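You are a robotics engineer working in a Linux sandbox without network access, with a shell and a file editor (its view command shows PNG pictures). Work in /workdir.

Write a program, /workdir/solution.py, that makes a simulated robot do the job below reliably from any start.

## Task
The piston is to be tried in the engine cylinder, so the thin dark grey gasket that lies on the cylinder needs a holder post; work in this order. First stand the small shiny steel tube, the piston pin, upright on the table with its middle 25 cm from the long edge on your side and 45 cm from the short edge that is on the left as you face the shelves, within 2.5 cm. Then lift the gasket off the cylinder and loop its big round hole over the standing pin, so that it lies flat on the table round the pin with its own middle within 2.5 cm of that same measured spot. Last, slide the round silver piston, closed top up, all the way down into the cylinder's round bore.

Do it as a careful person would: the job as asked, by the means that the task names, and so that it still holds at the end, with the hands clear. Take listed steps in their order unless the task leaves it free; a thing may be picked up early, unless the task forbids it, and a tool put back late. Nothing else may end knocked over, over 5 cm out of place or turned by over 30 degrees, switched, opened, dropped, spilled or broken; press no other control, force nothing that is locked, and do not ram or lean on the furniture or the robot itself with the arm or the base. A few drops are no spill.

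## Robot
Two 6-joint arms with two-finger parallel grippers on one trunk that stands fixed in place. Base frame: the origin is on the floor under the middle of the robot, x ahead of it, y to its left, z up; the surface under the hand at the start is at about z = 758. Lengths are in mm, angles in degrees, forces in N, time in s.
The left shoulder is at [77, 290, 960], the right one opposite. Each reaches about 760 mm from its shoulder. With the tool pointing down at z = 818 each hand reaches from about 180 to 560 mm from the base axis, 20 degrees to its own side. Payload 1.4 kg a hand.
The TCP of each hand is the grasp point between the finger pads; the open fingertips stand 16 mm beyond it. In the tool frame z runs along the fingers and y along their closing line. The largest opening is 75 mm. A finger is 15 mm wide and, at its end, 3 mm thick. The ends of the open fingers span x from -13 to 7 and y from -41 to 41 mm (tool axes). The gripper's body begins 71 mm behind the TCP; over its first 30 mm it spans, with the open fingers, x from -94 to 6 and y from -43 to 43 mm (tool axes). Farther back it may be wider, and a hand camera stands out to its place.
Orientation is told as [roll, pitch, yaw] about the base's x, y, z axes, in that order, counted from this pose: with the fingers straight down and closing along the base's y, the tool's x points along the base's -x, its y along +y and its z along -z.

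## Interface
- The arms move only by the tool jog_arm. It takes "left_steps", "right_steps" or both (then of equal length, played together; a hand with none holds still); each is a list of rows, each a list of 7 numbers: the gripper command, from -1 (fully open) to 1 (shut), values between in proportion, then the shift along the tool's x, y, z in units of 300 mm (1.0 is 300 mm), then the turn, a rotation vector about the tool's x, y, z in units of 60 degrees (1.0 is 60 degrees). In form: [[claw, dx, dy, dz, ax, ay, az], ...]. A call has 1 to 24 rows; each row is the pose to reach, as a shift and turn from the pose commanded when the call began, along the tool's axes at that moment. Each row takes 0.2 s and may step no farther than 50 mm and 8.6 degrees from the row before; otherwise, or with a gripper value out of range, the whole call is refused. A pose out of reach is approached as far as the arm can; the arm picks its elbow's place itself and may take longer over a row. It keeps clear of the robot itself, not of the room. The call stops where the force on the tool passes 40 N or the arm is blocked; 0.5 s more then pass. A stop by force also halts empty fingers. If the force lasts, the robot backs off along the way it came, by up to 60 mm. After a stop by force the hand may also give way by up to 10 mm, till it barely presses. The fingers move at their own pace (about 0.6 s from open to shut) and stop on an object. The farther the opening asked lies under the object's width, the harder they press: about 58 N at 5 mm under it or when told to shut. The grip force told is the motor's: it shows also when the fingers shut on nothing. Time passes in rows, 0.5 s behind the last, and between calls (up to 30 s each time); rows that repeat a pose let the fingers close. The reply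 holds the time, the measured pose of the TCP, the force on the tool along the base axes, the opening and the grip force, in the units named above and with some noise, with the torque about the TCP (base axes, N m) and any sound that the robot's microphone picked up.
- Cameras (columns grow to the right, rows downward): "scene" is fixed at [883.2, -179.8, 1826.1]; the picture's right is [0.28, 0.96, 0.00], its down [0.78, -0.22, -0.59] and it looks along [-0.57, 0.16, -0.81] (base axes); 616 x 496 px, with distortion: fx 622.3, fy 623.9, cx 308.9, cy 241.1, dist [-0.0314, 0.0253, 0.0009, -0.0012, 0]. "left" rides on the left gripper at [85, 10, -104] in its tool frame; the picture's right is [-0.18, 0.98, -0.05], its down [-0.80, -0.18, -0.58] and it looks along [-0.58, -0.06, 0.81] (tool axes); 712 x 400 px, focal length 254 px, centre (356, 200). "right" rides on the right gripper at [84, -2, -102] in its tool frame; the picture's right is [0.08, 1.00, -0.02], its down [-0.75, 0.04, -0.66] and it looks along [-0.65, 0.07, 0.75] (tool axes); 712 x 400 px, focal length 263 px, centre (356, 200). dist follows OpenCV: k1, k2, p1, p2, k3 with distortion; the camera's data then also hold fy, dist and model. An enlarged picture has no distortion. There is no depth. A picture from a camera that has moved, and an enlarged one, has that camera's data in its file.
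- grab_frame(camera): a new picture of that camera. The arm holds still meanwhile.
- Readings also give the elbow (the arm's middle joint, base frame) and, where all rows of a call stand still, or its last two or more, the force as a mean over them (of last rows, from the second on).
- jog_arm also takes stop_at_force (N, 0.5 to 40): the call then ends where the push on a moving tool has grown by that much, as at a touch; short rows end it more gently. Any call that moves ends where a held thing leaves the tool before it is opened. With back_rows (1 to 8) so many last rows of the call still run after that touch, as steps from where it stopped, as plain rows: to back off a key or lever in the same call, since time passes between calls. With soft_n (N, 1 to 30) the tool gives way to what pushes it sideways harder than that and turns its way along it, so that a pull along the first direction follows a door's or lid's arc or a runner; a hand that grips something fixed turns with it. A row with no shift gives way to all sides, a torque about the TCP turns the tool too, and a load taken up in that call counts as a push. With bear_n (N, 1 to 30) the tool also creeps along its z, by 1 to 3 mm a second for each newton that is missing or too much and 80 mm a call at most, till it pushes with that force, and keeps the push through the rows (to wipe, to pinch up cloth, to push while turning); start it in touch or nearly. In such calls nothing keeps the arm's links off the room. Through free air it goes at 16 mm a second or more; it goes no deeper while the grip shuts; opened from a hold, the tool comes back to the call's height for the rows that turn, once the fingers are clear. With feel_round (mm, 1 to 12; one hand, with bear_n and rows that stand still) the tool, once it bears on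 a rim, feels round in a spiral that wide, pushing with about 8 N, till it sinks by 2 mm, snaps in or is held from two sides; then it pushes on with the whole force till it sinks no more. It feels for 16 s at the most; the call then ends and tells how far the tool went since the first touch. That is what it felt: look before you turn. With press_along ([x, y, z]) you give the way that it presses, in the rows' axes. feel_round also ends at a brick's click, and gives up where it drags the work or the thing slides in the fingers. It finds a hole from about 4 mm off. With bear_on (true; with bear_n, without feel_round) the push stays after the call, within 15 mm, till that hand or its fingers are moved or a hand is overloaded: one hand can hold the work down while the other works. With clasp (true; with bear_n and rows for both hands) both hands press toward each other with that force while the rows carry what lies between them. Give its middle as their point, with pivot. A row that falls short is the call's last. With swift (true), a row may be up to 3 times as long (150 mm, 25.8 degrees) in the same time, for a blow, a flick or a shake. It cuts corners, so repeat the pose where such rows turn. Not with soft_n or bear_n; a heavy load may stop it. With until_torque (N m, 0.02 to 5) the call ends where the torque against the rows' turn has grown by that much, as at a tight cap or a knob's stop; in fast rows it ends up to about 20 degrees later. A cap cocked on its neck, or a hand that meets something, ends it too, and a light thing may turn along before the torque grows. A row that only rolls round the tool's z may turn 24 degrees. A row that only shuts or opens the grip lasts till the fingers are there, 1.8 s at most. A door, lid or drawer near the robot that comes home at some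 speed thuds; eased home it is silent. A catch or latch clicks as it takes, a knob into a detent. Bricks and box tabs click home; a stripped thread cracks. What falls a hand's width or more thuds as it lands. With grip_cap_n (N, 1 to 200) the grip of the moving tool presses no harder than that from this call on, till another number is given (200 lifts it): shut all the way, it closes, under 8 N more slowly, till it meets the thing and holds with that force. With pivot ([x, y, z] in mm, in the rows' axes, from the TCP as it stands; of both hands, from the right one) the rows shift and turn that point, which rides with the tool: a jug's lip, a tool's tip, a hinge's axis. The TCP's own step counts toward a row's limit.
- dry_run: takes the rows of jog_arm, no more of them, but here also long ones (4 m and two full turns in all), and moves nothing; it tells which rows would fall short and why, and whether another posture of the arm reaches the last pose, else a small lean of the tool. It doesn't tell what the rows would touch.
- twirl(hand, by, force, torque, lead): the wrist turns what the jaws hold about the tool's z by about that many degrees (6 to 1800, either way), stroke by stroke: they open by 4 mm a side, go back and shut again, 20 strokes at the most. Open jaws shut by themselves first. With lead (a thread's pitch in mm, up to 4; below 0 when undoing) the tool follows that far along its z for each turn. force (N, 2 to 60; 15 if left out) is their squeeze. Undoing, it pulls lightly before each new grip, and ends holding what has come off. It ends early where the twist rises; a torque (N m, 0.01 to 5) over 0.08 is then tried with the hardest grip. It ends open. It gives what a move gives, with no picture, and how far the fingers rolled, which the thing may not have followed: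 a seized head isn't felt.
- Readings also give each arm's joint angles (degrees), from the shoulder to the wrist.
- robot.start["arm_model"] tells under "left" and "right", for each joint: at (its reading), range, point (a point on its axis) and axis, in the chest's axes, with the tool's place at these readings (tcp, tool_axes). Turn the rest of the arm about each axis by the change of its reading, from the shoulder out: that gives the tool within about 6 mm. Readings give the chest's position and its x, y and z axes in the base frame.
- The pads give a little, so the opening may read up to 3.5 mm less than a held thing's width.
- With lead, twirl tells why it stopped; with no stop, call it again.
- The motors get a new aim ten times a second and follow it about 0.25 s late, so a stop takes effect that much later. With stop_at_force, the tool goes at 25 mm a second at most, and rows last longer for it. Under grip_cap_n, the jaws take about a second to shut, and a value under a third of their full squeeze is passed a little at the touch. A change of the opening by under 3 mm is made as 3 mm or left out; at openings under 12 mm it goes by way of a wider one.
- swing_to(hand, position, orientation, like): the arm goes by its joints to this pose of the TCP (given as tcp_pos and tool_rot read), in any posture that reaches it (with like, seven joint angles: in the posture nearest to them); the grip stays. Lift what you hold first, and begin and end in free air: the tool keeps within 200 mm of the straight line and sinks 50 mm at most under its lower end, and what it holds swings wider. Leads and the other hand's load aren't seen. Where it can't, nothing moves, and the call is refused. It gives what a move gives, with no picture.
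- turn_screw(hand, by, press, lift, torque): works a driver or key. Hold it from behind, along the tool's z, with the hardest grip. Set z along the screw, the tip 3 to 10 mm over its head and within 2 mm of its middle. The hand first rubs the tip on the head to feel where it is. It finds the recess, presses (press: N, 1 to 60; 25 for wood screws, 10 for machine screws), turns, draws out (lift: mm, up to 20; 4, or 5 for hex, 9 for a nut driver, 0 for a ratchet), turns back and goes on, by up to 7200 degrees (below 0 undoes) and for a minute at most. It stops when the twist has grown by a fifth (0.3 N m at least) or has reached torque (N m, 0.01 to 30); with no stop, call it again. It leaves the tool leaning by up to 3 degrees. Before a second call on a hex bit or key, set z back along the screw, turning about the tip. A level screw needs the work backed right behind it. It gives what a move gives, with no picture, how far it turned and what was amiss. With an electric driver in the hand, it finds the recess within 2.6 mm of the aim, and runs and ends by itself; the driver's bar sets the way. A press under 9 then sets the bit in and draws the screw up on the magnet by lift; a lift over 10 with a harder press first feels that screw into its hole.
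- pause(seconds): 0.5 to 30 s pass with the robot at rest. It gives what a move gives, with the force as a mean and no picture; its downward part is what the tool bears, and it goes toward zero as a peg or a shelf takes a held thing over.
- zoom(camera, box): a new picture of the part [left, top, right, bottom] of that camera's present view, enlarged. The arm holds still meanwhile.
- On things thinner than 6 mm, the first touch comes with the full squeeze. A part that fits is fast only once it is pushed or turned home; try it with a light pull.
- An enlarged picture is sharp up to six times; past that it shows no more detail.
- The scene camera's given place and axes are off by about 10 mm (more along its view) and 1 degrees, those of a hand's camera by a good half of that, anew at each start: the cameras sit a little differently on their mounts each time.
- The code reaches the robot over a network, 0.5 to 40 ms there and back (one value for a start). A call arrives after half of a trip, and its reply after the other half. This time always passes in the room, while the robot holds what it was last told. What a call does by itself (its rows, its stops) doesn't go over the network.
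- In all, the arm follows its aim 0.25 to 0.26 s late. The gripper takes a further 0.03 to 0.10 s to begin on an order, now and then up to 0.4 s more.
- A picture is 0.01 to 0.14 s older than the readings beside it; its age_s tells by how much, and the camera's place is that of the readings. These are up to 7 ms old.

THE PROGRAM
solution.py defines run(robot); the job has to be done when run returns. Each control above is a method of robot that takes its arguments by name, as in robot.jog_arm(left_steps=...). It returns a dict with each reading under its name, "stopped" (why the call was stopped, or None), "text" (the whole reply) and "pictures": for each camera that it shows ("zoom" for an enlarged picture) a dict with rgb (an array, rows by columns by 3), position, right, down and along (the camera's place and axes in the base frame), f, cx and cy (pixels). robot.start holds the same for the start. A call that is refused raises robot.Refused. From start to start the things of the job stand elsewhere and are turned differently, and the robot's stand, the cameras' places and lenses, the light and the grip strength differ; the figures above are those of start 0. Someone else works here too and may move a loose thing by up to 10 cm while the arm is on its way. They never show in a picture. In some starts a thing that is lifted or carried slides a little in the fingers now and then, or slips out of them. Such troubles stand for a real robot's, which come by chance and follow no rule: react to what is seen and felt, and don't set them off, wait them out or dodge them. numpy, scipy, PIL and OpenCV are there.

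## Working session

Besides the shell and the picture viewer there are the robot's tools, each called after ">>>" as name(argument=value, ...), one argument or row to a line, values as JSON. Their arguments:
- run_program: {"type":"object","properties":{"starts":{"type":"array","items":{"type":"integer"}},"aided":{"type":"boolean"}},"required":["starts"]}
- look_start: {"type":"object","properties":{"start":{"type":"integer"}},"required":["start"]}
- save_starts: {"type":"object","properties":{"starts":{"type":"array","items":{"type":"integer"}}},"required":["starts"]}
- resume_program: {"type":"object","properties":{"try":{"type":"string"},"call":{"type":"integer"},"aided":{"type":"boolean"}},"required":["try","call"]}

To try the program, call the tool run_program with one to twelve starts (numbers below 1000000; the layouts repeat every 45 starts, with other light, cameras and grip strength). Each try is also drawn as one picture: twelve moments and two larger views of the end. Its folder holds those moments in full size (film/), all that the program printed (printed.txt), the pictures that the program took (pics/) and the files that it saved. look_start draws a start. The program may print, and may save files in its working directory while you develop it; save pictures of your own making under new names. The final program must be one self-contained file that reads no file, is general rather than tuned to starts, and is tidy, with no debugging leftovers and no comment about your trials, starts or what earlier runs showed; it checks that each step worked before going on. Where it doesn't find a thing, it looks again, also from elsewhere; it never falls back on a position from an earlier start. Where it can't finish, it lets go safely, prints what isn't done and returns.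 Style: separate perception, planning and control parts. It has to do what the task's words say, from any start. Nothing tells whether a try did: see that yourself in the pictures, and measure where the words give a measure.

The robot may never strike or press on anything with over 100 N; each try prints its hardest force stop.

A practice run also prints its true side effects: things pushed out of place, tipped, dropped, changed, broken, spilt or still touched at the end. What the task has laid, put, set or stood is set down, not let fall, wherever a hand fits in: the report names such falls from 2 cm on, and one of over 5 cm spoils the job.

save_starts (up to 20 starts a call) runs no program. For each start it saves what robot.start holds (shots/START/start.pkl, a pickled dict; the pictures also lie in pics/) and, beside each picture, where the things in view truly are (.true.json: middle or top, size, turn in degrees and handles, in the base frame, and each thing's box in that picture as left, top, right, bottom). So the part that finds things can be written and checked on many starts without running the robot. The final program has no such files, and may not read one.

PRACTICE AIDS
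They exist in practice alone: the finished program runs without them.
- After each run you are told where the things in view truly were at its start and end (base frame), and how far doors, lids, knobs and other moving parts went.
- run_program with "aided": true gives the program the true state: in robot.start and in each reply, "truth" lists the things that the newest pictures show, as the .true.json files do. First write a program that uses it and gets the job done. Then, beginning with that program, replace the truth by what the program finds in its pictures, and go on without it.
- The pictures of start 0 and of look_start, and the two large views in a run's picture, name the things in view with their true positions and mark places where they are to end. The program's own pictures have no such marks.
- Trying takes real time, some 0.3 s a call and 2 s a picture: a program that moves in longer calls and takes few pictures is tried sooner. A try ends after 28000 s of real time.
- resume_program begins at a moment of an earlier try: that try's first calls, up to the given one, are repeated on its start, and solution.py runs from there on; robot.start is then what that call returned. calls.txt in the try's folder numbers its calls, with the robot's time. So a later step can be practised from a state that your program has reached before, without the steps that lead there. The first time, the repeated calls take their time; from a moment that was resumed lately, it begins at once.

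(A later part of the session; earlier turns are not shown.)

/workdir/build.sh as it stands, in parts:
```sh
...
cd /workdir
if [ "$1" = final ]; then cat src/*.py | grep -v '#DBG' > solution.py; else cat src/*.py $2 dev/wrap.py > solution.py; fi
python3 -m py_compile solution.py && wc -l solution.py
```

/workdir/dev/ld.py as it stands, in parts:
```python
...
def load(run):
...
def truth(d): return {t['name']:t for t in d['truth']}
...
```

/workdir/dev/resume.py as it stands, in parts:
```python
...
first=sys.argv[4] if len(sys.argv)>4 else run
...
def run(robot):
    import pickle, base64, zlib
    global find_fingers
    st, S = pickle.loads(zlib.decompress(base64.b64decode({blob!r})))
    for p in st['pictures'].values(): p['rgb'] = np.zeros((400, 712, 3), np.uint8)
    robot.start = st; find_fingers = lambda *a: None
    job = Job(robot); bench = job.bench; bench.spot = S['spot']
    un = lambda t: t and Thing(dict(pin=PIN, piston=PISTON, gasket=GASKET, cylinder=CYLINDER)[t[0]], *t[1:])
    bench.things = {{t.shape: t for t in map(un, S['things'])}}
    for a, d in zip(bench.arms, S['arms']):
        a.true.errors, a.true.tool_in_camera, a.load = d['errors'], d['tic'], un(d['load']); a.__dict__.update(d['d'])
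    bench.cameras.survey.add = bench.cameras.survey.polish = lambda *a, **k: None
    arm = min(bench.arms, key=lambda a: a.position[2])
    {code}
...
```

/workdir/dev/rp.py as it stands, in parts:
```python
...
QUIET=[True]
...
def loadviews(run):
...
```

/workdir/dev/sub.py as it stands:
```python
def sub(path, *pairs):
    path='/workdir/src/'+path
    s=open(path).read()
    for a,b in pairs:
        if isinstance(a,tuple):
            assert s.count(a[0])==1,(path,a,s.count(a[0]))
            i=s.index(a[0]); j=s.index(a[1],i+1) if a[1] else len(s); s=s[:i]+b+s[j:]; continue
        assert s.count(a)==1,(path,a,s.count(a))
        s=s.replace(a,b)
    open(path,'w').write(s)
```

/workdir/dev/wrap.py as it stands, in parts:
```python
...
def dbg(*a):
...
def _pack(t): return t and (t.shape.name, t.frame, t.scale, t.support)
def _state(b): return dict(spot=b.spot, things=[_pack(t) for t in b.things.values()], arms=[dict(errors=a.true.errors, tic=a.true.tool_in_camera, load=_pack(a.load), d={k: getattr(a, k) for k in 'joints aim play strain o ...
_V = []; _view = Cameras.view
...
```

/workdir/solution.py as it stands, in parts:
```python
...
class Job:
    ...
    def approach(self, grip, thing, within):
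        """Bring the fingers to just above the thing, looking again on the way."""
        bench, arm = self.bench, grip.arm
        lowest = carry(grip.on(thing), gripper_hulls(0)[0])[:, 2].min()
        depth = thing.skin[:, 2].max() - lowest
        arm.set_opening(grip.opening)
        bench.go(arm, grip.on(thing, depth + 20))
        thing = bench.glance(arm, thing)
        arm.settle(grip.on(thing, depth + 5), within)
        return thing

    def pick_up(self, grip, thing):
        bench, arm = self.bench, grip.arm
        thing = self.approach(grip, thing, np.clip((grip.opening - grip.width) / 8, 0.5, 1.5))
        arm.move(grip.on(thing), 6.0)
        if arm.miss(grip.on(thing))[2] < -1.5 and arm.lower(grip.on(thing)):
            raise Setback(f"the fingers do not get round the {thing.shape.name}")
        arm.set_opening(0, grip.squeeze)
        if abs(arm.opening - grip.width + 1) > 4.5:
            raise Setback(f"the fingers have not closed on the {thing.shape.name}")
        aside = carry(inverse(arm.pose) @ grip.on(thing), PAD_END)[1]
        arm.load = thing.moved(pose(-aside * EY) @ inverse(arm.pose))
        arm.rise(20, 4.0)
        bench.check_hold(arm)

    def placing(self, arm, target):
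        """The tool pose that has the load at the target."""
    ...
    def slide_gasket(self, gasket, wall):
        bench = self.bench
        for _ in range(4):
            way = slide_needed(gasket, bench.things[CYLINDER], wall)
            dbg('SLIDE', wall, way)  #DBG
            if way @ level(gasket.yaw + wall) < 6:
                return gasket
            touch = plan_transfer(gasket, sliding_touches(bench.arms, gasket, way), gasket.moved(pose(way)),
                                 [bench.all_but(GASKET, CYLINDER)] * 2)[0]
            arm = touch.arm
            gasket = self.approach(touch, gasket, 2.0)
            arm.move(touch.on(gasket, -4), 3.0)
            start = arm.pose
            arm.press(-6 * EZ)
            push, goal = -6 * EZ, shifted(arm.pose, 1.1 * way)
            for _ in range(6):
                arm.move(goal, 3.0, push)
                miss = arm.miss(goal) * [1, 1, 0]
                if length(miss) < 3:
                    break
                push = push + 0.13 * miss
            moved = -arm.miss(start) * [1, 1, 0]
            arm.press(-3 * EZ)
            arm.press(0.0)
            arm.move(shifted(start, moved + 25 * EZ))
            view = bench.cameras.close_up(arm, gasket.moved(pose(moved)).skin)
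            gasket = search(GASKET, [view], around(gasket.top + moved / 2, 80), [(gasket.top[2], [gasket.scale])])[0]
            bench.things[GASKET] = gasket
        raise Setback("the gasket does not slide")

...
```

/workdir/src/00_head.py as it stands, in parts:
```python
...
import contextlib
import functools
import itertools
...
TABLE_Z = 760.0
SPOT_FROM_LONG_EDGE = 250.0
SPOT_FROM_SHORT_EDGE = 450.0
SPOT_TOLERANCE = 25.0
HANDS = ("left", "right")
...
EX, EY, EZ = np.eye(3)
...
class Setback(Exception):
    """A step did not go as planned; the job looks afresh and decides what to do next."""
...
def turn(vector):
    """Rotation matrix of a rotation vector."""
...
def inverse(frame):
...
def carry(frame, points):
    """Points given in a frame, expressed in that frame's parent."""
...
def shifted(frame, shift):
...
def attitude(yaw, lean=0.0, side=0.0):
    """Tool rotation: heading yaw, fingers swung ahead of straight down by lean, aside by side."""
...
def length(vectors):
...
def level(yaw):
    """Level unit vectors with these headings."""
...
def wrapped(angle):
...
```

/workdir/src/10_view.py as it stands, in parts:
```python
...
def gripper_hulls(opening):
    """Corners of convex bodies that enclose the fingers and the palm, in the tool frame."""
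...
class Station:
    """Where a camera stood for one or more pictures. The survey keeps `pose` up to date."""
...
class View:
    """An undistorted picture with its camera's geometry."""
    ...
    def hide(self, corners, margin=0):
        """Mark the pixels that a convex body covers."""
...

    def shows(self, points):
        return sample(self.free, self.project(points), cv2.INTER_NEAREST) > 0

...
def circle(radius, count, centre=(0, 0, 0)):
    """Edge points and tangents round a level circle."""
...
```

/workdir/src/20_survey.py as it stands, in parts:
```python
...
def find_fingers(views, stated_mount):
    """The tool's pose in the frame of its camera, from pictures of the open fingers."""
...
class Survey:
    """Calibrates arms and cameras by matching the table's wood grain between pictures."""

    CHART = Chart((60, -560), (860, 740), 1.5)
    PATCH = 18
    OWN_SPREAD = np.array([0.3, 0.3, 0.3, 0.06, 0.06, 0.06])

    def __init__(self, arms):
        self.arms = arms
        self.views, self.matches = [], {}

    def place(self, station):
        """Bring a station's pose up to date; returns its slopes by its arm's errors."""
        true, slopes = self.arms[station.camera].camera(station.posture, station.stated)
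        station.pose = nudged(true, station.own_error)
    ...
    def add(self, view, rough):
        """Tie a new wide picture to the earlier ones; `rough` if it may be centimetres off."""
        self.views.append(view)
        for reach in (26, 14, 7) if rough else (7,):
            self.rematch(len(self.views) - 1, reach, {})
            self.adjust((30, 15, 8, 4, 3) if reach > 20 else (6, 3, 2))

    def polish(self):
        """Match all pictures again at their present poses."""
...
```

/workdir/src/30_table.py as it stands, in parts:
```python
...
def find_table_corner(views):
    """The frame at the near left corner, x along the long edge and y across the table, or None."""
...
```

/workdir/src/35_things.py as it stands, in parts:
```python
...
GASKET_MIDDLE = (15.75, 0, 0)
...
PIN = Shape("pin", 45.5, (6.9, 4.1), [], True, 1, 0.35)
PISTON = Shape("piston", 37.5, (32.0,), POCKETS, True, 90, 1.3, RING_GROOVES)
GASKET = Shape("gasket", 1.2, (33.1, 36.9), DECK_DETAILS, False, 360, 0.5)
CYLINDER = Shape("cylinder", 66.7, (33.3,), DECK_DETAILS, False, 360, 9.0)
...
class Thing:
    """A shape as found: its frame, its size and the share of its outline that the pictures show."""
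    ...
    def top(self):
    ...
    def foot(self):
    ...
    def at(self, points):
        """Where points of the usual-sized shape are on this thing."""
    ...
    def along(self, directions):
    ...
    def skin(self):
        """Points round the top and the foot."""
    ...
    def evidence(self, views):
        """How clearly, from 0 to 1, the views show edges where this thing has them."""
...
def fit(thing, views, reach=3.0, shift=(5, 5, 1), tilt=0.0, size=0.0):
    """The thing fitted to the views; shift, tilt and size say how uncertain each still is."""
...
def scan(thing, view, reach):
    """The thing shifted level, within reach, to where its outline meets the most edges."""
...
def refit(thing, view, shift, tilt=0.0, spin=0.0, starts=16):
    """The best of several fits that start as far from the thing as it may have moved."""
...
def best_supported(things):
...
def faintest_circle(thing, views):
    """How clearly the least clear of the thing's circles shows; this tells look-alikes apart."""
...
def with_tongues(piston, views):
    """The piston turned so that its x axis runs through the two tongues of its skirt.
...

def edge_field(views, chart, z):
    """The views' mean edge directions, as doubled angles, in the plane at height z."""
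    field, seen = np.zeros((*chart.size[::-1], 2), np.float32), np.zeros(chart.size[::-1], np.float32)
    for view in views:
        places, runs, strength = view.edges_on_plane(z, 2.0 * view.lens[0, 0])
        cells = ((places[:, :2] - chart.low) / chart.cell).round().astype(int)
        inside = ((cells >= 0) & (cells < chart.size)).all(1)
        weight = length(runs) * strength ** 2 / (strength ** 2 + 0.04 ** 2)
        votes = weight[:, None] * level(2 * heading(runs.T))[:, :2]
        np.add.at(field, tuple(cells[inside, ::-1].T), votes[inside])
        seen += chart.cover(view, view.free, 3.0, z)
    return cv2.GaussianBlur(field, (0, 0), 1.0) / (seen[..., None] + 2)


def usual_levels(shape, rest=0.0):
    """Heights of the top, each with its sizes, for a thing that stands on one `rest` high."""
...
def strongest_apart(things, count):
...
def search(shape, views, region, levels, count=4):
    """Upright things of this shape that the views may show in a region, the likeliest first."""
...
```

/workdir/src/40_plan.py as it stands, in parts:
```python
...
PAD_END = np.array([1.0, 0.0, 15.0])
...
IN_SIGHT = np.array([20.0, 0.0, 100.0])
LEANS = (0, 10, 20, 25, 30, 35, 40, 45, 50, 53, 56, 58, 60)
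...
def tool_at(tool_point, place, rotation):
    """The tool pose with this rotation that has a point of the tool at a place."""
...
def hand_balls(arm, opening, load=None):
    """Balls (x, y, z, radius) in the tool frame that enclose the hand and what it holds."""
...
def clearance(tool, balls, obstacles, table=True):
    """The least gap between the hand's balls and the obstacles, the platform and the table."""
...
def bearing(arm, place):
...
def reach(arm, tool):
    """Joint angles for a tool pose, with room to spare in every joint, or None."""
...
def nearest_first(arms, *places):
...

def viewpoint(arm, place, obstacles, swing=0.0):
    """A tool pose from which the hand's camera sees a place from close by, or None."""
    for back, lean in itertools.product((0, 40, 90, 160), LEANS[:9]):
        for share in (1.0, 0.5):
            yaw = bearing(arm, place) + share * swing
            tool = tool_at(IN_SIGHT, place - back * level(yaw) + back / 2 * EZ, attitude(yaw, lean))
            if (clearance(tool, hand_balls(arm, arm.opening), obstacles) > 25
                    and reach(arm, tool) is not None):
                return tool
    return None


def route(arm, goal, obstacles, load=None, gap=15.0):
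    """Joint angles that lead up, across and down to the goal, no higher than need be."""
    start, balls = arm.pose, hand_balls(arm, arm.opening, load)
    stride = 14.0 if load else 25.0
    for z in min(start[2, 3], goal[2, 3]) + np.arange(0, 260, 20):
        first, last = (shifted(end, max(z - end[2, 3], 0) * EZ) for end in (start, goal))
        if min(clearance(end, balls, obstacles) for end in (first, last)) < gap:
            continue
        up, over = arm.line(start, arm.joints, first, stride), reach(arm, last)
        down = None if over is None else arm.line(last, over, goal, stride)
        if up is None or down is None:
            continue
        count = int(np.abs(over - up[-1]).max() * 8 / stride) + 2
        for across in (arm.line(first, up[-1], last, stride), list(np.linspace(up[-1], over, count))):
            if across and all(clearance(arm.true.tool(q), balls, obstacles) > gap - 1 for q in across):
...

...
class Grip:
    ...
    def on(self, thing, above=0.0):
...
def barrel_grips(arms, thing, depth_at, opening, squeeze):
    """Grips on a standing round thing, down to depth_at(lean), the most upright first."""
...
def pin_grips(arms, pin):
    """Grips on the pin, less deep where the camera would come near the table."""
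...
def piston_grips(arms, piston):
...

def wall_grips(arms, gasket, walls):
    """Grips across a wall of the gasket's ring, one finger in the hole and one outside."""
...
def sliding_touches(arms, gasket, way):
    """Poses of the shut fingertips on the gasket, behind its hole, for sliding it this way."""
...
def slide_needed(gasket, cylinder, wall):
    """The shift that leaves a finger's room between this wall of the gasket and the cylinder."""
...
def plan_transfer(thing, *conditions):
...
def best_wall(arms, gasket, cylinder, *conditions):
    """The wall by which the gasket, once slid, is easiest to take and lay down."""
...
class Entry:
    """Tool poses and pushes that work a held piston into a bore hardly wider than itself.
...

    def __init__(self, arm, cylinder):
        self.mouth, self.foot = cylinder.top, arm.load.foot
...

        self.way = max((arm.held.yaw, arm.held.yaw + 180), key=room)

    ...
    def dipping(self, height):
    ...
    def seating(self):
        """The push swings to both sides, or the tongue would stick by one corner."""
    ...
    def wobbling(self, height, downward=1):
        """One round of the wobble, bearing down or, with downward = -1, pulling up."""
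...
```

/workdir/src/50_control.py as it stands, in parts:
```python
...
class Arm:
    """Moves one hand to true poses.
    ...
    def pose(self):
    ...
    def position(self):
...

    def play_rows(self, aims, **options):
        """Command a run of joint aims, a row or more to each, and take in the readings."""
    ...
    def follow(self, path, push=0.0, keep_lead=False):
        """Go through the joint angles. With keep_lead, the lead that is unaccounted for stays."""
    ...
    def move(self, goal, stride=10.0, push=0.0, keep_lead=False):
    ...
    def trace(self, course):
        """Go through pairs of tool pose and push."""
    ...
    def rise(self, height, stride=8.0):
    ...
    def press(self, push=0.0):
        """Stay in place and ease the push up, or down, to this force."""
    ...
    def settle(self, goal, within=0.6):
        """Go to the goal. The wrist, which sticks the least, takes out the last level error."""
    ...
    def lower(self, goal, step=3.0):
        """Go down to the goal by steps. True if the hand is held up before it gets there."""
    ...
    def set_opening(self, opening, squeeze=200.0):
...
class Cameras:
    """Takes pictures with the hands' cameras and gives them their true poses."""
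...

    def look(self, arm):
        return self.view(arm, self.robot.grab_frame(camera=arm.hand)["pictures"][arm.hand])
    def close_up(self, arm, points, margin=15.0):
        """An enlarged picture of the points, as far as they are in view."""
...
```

View /workdir/v/a.png

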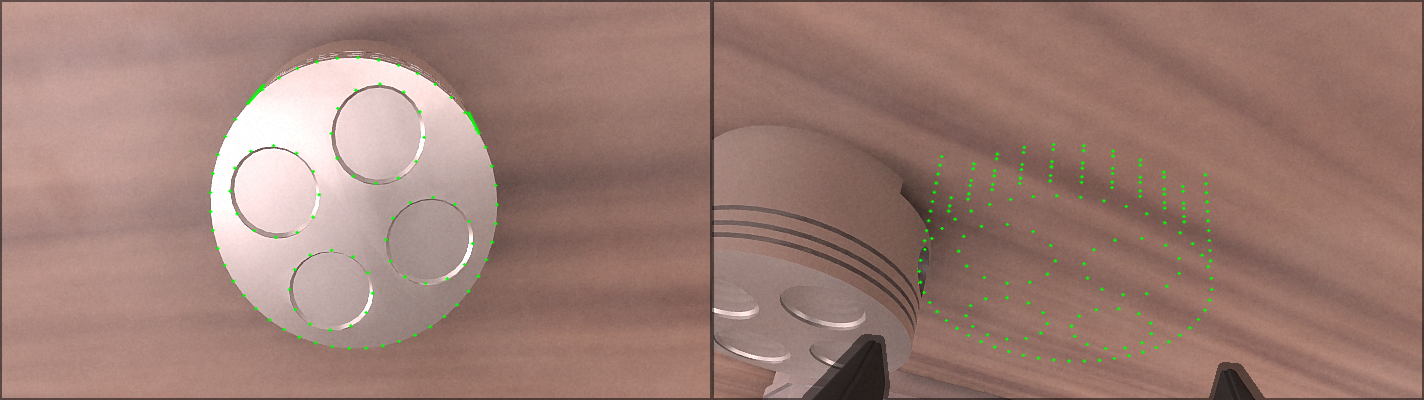

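```bash
cd /workdir && cat > src/55_bench.py <<'E'
# ======================================================================================
# The bench: what is where
# ======================================================================================

TOUR = {"left": [(330, 250, 980, 0, 0, 0), (400, 400, 1000, 35, 5, 0), (380, 420, 980, 85, 0, 0),
                 (400, 230, 960, 55, 5, -15), (560, 250, 930, 10, 25, 0),
                 (600, 100, 940, -25, 40, 0), (450, 80, 930, -10, 10, -15),
                 (360, 40, 940, -80, 5, 0), (330, 120, 920, -30, -10, 0)],
        "right": [(330, -180, 980, 0, 0, 0), (330, -80, 920, -15, -8, 0), (400, -20, 940, 20, 5, 15),
                  (380, -100, 970, 85, 0, 0), (450, -70, 940, 70, 15, -10),
                  (580, -80, 940, 25, 35, 0), (500, -180, 930, 5, 15, -10)]}
PARKING = {"left": pose((230, 480, 1020), attitude(45, 10)),
           "right": pose((230, -480, 1020), attitude(-45, 10))}
WORK_AREA = (120, -400), (860, 480)
PLAUSIBLE, CONVINCING = 0.4, 0.6


def around(place, radius):
    return place[:2] - radius, place[:2] + radius


class Bench:
    """Knows where things are, moves the hands among them, and looks again when in doubt."""

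    def __init__(self, robot):
        self.arms = [Arm(robot, hand) for hand in HANDS]
        self.cameras = Cameras(robot, self.arms)
        self.things, self.corner = {}, None
        self.tours = 0

    @property
    def spot(self):
        return carry(self.corner, (SPOT_FROM_SHORT_EDGE, SPOT_FROM_LONG_EDGE, 0))

    def all_but(self, *shapes):
        return [thing for shape, thing in self.things.items() if shape not in shapes]

    def park(self, arm):
        if length(arm.position - PARKING[arm.hand][:3, 3]) > 60:
            arm.follow(route(arm, PARKING[arm.hand], self.all_but()))

    def go(self, arm, goal):
        for other in self.arms:
            if other is not arm:
                self.park(other)
        arm.follow(route(arm, goal, self.all_but(arm.load and arm.load.shape), arm.load))

    def tour(self):
        """Wide views of the table from many places, which differ from tour to tour."""
        views, aside = [], 25 * bool(self.tours) * level(140.0 * self.tours)
        self.tours += 1
        for arm in self.arms:
            for *place, yaw, lean, side in TOUR[arm.hand]:
                outward = level(bearing(arm, place + aside) - 90)
                goals = (pose(place + aside, turn(tip * outward) @ attitude(yaw, lean, side))
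                         for tip in range(0, 32, 4))
                goal = next((goal for goal in goals if reach(arm, goal) is not None), None)
                if goal is not None:
                    with contextlib.suppress(Setback):
                        self.go(arm, goal)
                        views.append(self.cameras.look(arm))
                        self.cameras.survey.add(views[-1], rough=True)
        self.cameras.survey.polish()
        return views

    def survey(self):
        """Calibrate the hands, and find the table's corner and the things."""
        for arm in self.arms:
            self.cameras.find_fingers(arm)
        views = self.tour()
        self.corner = find_table_corner(views)
        if self.corner is None:
            raise Setback("the table's edges do not show")
        for shape in (PIN, PISTON, GASKET):
            for thing in self.candidates(shape, views, WORK_AREA)[:1]:
                self.note(thing)

    def note(self, thing):
        """Keep a thing's place. Till the gasket is handled, it also tells the cylinder's."""
        self.things[thing.shape] = thing
        if thing.shape is GASKET and not self.gasket_handled:
            self.things[CYLINDER] = Thing(CYLINDER, shifted(thing.frame, -thing.height * EZ),
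                                          (thing.foot[2] - TABLE_Z) / CYLINDER.height)
        return thing

    gasket_handled = False

    def candidates(self, shape, views, region):
        """What looks like this shape in the views, wherever it could rest; the likeliest first."""
        rest = CYLINDER.height if shape is GASKET else 0.0
        found = search(shape, views, region, usual_levels(shape, rest))
        if shape is GASKET and self.gasket_handled:
            on_table = [(TABLE_Z + GASKET.height, [self.things[GASKET].scale])]
            found += search(shape, views, region, on_table)
        return strongest_apart([thing for thing in found if thing.support > PLAUSIBLE], 4)

    def look_closely(self, thing):
        """Wide views and close-ups of a thing from two sides."""
        place, wide, close = thing.skin.mean(0) + thing.height / 2 * thing.axis, [], []
        for swing in (35, -35):
            arm, goal = viewpoint(self.arms, place, self.all_but(), swing)
            self.go(arm, goal)
            wide.append(self.cameras.look(arm))
            self.cameras.survey.add(wide[-1], rough=False)
            close.append(self.cameras.close_up(arm, thing.skin))
            close[-1].station = wide[-1].station
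        return wide, close

    def inspect(self, thing):
        """The thing as close looks show it, or None if they do not; and their wide views."""
        wide, close = self.look_closely(thing)
        found = best_supported(fit(guess, close, shift=(5, 5, 2), size=0.04)
                               for guess in [thing] + [scan(thing, view, 12) for view in close])
        dbg('INSPECT', thing.shape.name, found.top, found.top - thing.top, found.yaw, found.scale, found.support, faintest_circle(found, close))  #DBG
        return found if found.support > CONVINCING and faintest_circle(found, close) > 0.3 else None, wide

    def find(self, shape):
        """Look where the thing was last seen, then round about, then over the whole table."""
        known, found = self.things.get(shape), None

        def first_confirmed(views, region):
            inspected = (self.inspect(guess)[0] for guess in self.candidates(shape, views, region))
            return next(filter(None, inspected), None)

        if known:
            found, views = self.inspect(known)
            found = found or first_confirmed(views, around(known.top, 190))
        found = found or first_confirmed(self.tour(), WORK_AREA)
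        if not found:
            raise Setback(f"the {shape.name} is not to be found")
        return self.note(found)

    def glance(self, arm, thing):
        """The thing as one close look from where the hand is shows it."""
        view = self.cameras.close_up(arm, thing.skin)
        if arm.load:
            view.hide(arm.held.skin, 6)
        found = best_supported(refit(guess, view, (3, 3, 1.5), spin=4, starts=10)
                               for guess in (thing, scan(thing, view, 12)))
        dbg('GLANCE', thing.shape.name, found.top, found.top - thing.top, found.yaw, found.support)  #DBG
        if found.support < CONVINCING:
            raise Setback(f"the {thing.shape.name} is not where it was")
        return self.note(found)

    def check_hold(self, arm):
        """Look how the load sits in the fingers; returns the view."""
        view = self.cameras.close_up(arm, arm.held.skin)
        held = refit(arm.held, view, (3, 3, 3), spin=10)
        tilted = refit(held, view, (6, 6, 6), tilt=6, spin=10)
        if max(held.support, tilted.support) < 0.7:
            tilted = refit(arm.held, view, (9, 9, 9), tilt=22, spin=22, starts=150)
        dbg('HOLD', held.shape.name, held.top - arm.held.top, held.yaw - arm.held.yaw, held.support, 'tilted', tilted.top - arm.held.top, (tilted.axis - held.axis)[:2] * 57.3, tilted.support)  #DBG
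        if tilted.support > held.support + (-0.05 if held.shape is PISTON else 0.08):
            held = tilted
        if held.support > 0.5:
            arm.load = held.moved(inverse(arm.pose))
        return view


E
cat > src/60_job.py <<'E'
# ======================================================================================
# The job
# ======================================================================================

class Job:
    """The three steps, each with its check, and the handling that they share."""

    ROUNDS = 20

    def __init__(self, robot):
        self.bench = Bench(robot)
        self.steps = {"stand the pin on the spot": (self.pin_stands, self.stand_pin),
                      "loop the gasket over the pin": (self.gasket_is_looped, self.loop_gasket),
                      "slide the piston into the bore": (self.piston_is_home, self.insert_piston)}
        self.undone = list(self.steps)

    def work(self):
        """Do the first step that is not seen to be done, till all of them are."""
        for _ in range(self.ROUNDS):
            try:
                if self.bench.corner is None:
                    self.bench.survey()
                self.undone = list(self.steps)
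                while self.undone and self.steps[self.undone[0]][0]():
                    self.undone.pop(0)
                dbg('UNDONE', self.undone[:1])  #DBG
                if not self.undone:
                    return
                self.steps[self.undone[0]][1]()
            except Setback as setback:
                print(f"Looking again: {setback}.")
                dbg('SETBACK', setback)  #DBG
                self.free_hands()

    def finish(self):
        self.free_hands()
        for arm in sorted(self.bench.arms, key=lambda arm: -arm.position[2]):
            with contextlib.suppress(Setback):
                self.bench.park(arm)
        print("Not done: " + "; ".join(self.undone) + "." if self.undone else "The job is done.")

    # ---- handling ----

    def approach(self, grip, thing, within):
        """Bring the fingers to just above the thing, looking again on the way."""
        bench, arm = self.bench, grip.arm
        lowest = carry(grip.on(thing), gripper_hulls(0)[0])[:, 2].min()
        depth = thing.skin[:, 2].max() - lowest
        arm.set_opening(grip.opening)
        bench.go(arm, grip.on(thing, depth + 20))
        thing = bench.glance(arm, thing)
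        arm.settle(grip.on(thing, depth + 5), within)
        return thing

    def pick_up(self, grip, thing):
        bench, arm = self.bench, grip.arm
        thing = self.approach(grip, thing, np.clip((grip.opening - grip.width) / 8, 0.5, 1.5))
        arm.move(grip.on(thing), 6.0)
        if arm.miss(grip.on(thing))[2] < -1.5 and arm.lower(grip.on(thing)):
            raise Setback(f"the fingers do not get round the {thing.shape.name}")
        arm.set_opening(0, grip.squeeze)
        if abs(arm.opening - grip.width + 1) > 4.5:
            raise Setback(f"the fingers have not closed on the {thing.shape.name}")
        aside = carry(inverse(arm.pose) @ grip.on(thing), PAD_END)[1]
        arm.load = thing.moved(pose(-aside * EY) @ inverse(arm.pose))
        arm.rise(20, 4.0)
        bench.check_hold(arm)

    def put_down(self, arm, target, clear):
        """Carry the load to `clear` mm over the target and lower it till it rests there."""
        self.bench.go(arm, arm.placing(target, clear))
        self.bench.check_hold(arm)
        arm.settle(arm.placing(target, 7), 2.0)
        arm.lower(arm.placing(target, -10), 2.5)
        self.let_go(arm, max(clear, 50))

    def let_go(self, arm, rise):
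        """Ease the strain, open the fingers a little and draw them away upward."""
        wider = 26 if arm.load and arm.load.shape is PIN else 12
        if arm.load:
            self.bench.note(arm.held)
        arm.load = None
        arm.press(0.0)
        arm.set_opening(arm.opening + wider)
        arm.rise(rise)

    def free_hands(self):
        """Put what is still held back where it was taken, and bring the fingers clear."""
        for arm in self.bench.arms:
            if arm.load and arm.opening > 5:
                with contextlib.suppress(Setback):
                    self.put_down(arm, self.bench.things[arm.load.shape], 18)
            with contextlib.suppress(Setback):
                if arm.load and arm.opening > 5:
                    arm.lower(shifted(arm.pose, (TABLE_Z - 5 - arm.held.skin[:, 2].min()) * EZ))
            with contextlib.suppress(Setback):
                if arm.load or arm.position[2] < TABLE_Z + 130:
                    self.let_go(arm, 40)

    # ---- the pin ----

    def off_spot(self, place):
        return length((place - self.bench.spot)[:2])

    def pin_stands(self):
        pin = self.bench.find(PIN)
        return pin.tilt < 10 and self.off_spot(pin.top) < 0.6 * SPOT_TOLERANCE

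    def stand_pin(self):
        bench, pin = self.bench, self.bench.things[PIN]
        target = replace(pin, frame=pose(bench.spot + pin.height * EZ))
        grip, target = plan_transfer(pin, pin_grips(bench.arms, pin), target,
                                     [bench.all_but(PIN)] * 2, bench.spot)
        self.pick_up(grip, pin)
        self.put_down(grip.arm, target, 18)
        bench.note(target)

    # ---- the gasket ----

    def gasket_is_looped(self):
        gasket, pin = self.bench.find(GASKET), self.bench.things[PIN]
        return (gasket.top[2] < TABLE_Z + 6 and length((gasket.top - pin.top)[:2]) < gasket.radius
                and self.off_spot(gasket.at(GASKET_MIDDLE)) < 0.7 * SPOT_TOLERANCE)

    def loop_gasket(self):
        bench = self.bench
        gasket, pin = bench.things[GASKET], bench.things[PIN]
        target = replace(gasket, frame=pose(bench.spot - np.array(GASKET_MIDDLE) / 2 + gasket.height * EZ))
        conditions = target, [bench.all_but(GASKET, CYLINDER), bench.all_but(GASKET)], bench.spot, 70
        wall = best_wall(bench.arms, gasket, bench.things[CYLINDER], *conditions)
        for _ in range(4):
            way = slide_needed(bench.things[GASKET], bench.things[CYLINDER], wall)
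            dbg('SLIDE', wall, way)  #DBG
            if way @ level(bench.things[GASKET].yaw + wall) < 6:
                break
            self.slide_gasket(way)
        else:
            raise Setback("the gasket does not slide")
        gasket = bench.things[GASKET]
        grip, target = plan_transfer(gasket, wall_grips(bench.arms, gasket, [wall]), *conditions)
        self.pick_up(grip, gasket)
        self.put_down(grip.arm, target, pin.height + 18)
        bench.note(target)

    def slide_gasket(self, way):
        """Press the shut fingertips on the gasket and draw it along."""
        bench, gasket = self.bench, self.bench.things[GASKET]
        touch = plan_transfer(gasket, sliding_touches(bench.arms, gasket, way),
                              gasket.moved(pose(way)), [bench.all_but(GASKET, CYLINDER)] * 2)[0]
        arm = touch.arm
        gasket = self.approach(touch, gasket, 2.0)
        bench.gasket_handled = True
        arm.move(touch.on(gasket, -4), 3.0)
        start = arm.pose
        arm.press(-6 * EZ)
        push, goal = -6 * EZ, shifted(arm.pose, 1.1 * way)
        for _ in range(6):
            arm.move(goal, 3.0, push)
            miss = arm.miss(goal) * [1, 1, 0]
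            if length(miss) < 3:
                break
            push = push + 0.13 * miss
        moved = -arm.miss(start) * [1, 1, 0]
        arm.press(-3 * EZ)
        arm.press(0.0)
        arm.move(shifted(start, moved + 25 * EZ))
        view = bench.cameras.close_up(arm, bench.note(gasket.moved(pose(0.9 * moved))).skin)
        found = search(GASKET, [view], around(gasket.top + moved / 2, 80), [(gasket.top[2], [gasket.scale])])
        dbg('SLID', [(t.top - gasket.top, t.support) for t in found[:1]])  #DBG
        if not found or found[0].support < PLAUSIBLE:
            raise Setback("the gasket is out of sight")
        bench.note(found[0])

    # ---- the piston ----

    def piston_is_home(self):
        bench = self.bench
        cylinder = bench.things[CYLINDER]
        if not in_bore(bench.things.get(PISTON), cylinder):
            bench.find(CYLINDER)
            bench.find(PISTON)
            return False
        piston, cylinder = piston_in_bore(bench.things[PISTON], cylinder, bench.look_closely(cylinder)[1])
        dbg('IN BORE', piston.foot - cylinder.foot, piston.tilt, piston.support, cylinder.support)  #DBG
        if piston.support < 0.5:
            del bench.things[PISTON]
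            raise Setback("the piston is not in the bore")
        bench.note(cylinder)
        return bench.note(piston).foot[2] < cylinder.foot[2] + 5

    def insert_piston(self):
        bench = self.bench
        piston, cylinder = bench.things[PISTON], bench.things[CYLINDER]
        if in_bore(piston, cylinder) and piston.foot[2] < cylinder.top[2] - 7.5:
            return self.push_piston_home()
        target = replace(piston, frame=pose(cylinder.top + 18 * EZ))
        grip, target = plan_transfer(piston, piston_grips(bench.arms, piston), target,
                                     [bench.all_but(PISTON), bench.all_but(PISTON, CYLINDER)], cylinder.top)
        arm = grip.arm
        self.pick_up(grip, piston)
        bench.go(arm, arm.placing(target, piston.height))
        for attempt in range(5):
            if self.work_piston_in(arm, 90 * (attempt == 3)):
                return self.let_go(arm, 35)
        raise Setback("the piston does not enter the bore")

    def work_piston_in(self, arm, second_guess):
        """One try at the bore. If it fails, the piston is held just above it again."""
        bench = self.bench
        arm.settle(Entry(arm, bench.things[CYLINDER]).tool(0, 0, 11), 2.5)
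        view = bench.check_hold(arm)
        arm.load = with_tongues(arm.held, [view]).moved(inverse(arm.pose))
        entry = Entry(arm, bench.glance(arm, bench.things[CYLINDER]), second_guess)

        def height():
            dbg('HEIGHT', arm.held.foot - entry.mouth, 'way', wrapped(entry.way))  #DBG
            return arm.held.foot[2] - entry.mouth[2]

        arm.settle(entry.dipping(9), 1.0)
        arm.move(entry.dipping(0), 2.0)
        if abs(height()) > 1.5:
            arm.move(entry.dipping(0), 2.0, keep_lead=True)
        arm.trace(entry.seating())
        heights = [np.inf, np.inf, height()]
        if heights[-1] < -1.6:
            while -17 < heights[-1] < heights[-3] - 1.5:
                arm.trace(entry.wobbling(heights[-1]))
                heights.append(height())
        arm.press(0.0)
        if height() < -8:
            return True
        for _ in range(3):
            if height() < -1:
                arm.trace(entry.wobbling(height() + 1, -1))
        arm.move(entry.tool(0, 0, 11), 4.0)
        return False

    def push_piston_home(self):
        """Press on the middle of a piston that has stuck on its way down."""
        bench = self.bench
        piston, cylinder = bench.things[PISTON], bench.things[CYLINDER]
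        sunk = piston.moved(pose(min(cylinder.top[2] - 8 - piston.top[2], -5) * EZ))
        touch = plan_transfer(piston, crown_touches(bench.arms, piston), sunk,
                              [bench.all_but(PISTON, CYLINDER)] * 2)[0]
        arm = touch.arm
        arm.set_opening(0)
        bench.go(arm, touch.on(piston, max(cylinder.top[2] - piston.top[2], 0) + 20))
        arm.settle(touch.on(piston, 5), 1.5)
        for force in (4, 8, 16):
            if not arm.lower(touch.on(sunk)):
                break
            arm.press(-force * EZ)
            arm.press(0.0)
        arm.move(touch.on(piston, max(cylinder.top[2] - piston.top[2], 0) + 20), 6.0)


def run(robot):
    job = Job(robot)
    try:
        job.work()
    finally:
        job.finish()
E
python3 - <<'E'
exec(open('dev/sub.py').read())
sub('35_things.py',
('''def edge_field''','''def in_bore(piston, cylinder):
    return piston is not None and length((piston.top - cylinder.top)[:2]) < 15


def piston_in_bore(piston, cylinder, views):
    """The piston at the depth in the bore at which the views show it, and the cylinder."""
    cylinder = best_supported(fit(guess, views, shift=(5, 5, 2))
                              for guess in [cylinder] + [scan(cylinder, view, 12) for view in views])
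    mouth = cylinder.at(circle(cylinder.shape.radius - 2, 36)[0])
    through_mouth = [view.only(mouth) for view in views]

    def seeing(guess):
        return views if guess.top[2] > cylinder.top[2] else through_mouth

    guesses = [replace(piston, frame=pose(cylinder.top + height * EZ, turn(yaw * EZ)))
               for height in np.arange(-cylinder.height - 3, 2) + piston.height
               for yaw in np.arange(-45, 45, 3) + piston.yaw]
    guesses.sort(key=lambda guess: -guess.evidence(seeing(guess)))
    return best_supported(fit(guess, seeing(guess), shift=(2, 2, 3), tilt=3)
                          for guess in guesses[:12]), cylinder


def edge_field'''))
sub('10_view.py',
('''    def shows(self''','''    def only(self, corners):
        """This view with all but the pixels of a convex body hidden."""
        part = copy.copy(self)
        part.free = self.free.copy()
        part.hide(corners)
        part.free ^= self.free
        return part

    def shows(self'''))
sub('00_head.py',('import functools','import copy\nimport functools'))
sub('20_survey.py',
('''        self.views.append(view)
''','''        if len(self.views) == self.MOST_VIEWS:
            return
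        self.views.append(view)
'''),
('    PATCH = 18\n','    PATCH = 18\n    MOST_VIEWS = 32\n'))
sub('40_plan.py',
(('def viewpoint','def route'),'''def viewpoint(arms, place, obstacles, swing):
    """An arm and a tool pose from which its camera sees a place from close by."""
    for back, arm, lean, share in itertools.product((0, 40, 90, 160), nearest_first(arms, place),
                                                    LEANS[:9], (1.0, 0.5)):
        yaw = bearing(arm, place) + share * swing
        tool = tool_at(IN_SIGHT, place - back * level(yaw) + back / 2 * EZ, attitude(yaw, lean))
        if (clearance(tool, hand_balls(arm, arm.opening), obstacles) > 25
                and reach(arm, tool) is not None):
            return arm, tool
    raise Setback("no hand gets near enough to look")


'''),
('''def wall_grips''','''def crown_touches(arms, piston):
    """Poses of the shut fingertips on the middle of the piston's crown."""
    return barrel_grips(arms, piston, lambda lean: -1 - lean / 10, 0, 200)


def wall_grips'''),
('def __init__(self, arm, cylinder):','def __init__(self, arm, cylinder, aside=0.0):'),
('max((arm.held.yaw, arm.held.yaw + 180), key=room)','max(arm.held.yaw + aside + np.array([0, 180]), key=room)'))
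sub('50_control.py',
('''    def play_rows''','''    def placing(self, target, above):
        """The tool pose that has the load this far above the target."""
        return shifted(target.frame @ inverse(self.load.frame), above * EZ)

    def play_rows'''),
('''    def look(self''','''    def find_fingers(self, arm):
        picture = self.robot.start["pictures"][arm.hand]
        view = View(Station(arm.hand, picture), picture)
        arm.true.tool_in_camera = find_fingers([view], arm.true.stated_mount)

    def look(self'''))
s=open('dev/wrap.py').read().replace('dict(spot=b.spot,','dict(corner=b.corner, handled=b.gasket_handled,'); open('dev/wrap.py','w').write(s)
s=open('dev/resume.py').read().replace("bench.spot = S['spot']","bench.corner = S.get('corner'); bench.gasket_handled = S.get('handled')"); open('dev/resume.py','w').write(s)
E
cat > dev/t.py <<'E'
exec(open('/workdir/dev/rp.py').read()); QUIET[0]=False
un = lambda t: t and Thing(dict(pin=PIN, piston=PISTON, gasket=GASKET, cylinder=CYLINDER)[t[0]], *t[1:])
S=pickle.load(open('runs/020_start0/states.pkl','rb'))
for v in loadviews('020_start0'):
    if v.call in (124,126,128):
        p=un(pickle.loads(S[v.call])['arms'][1]['load']).moved(v.tool); print(with_tongues(p,[v]).yaw, v.truth['piston']['yaw']+90)
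c=un(pickle.loads(S[126])['things'][3])
for run in ('026_start0','027_start0'):
    v=loadviews(run)[-2 if run<'027' else -1]; t=time.time(); q,d=piston_in_bore(p,c,[v]); print(q.foot-d.foot,q.tilt,q.support,d.support,time.time()-t)
E
python3 dev/t.py; ./build.sh dev
```

```text
   tongue 2 0.13 0.06 1.0
   tongue 3 0.15 0.77 1.0
14.027369171018824 15.0
   tongue 2 0.13 0.04 1.0
   tongue 3 0.15 0.89 1.0
-13.453688199546695 -13.0
   tongue 2 0.13 0.13 1.0
   tongue 3 0.15 0.84 1.0
-13.758628500084228 -13.0
[-1.3  -1.93 56.94] 1.3028052329682862 0.7327586206896551 0.36363636363636365 1.2613537311553955
[ 1.48  0.65 53.48] 3.8073568168386855 0.9318181818181819 0.551948051948052 1.281498908996582
1956 solution.py
```

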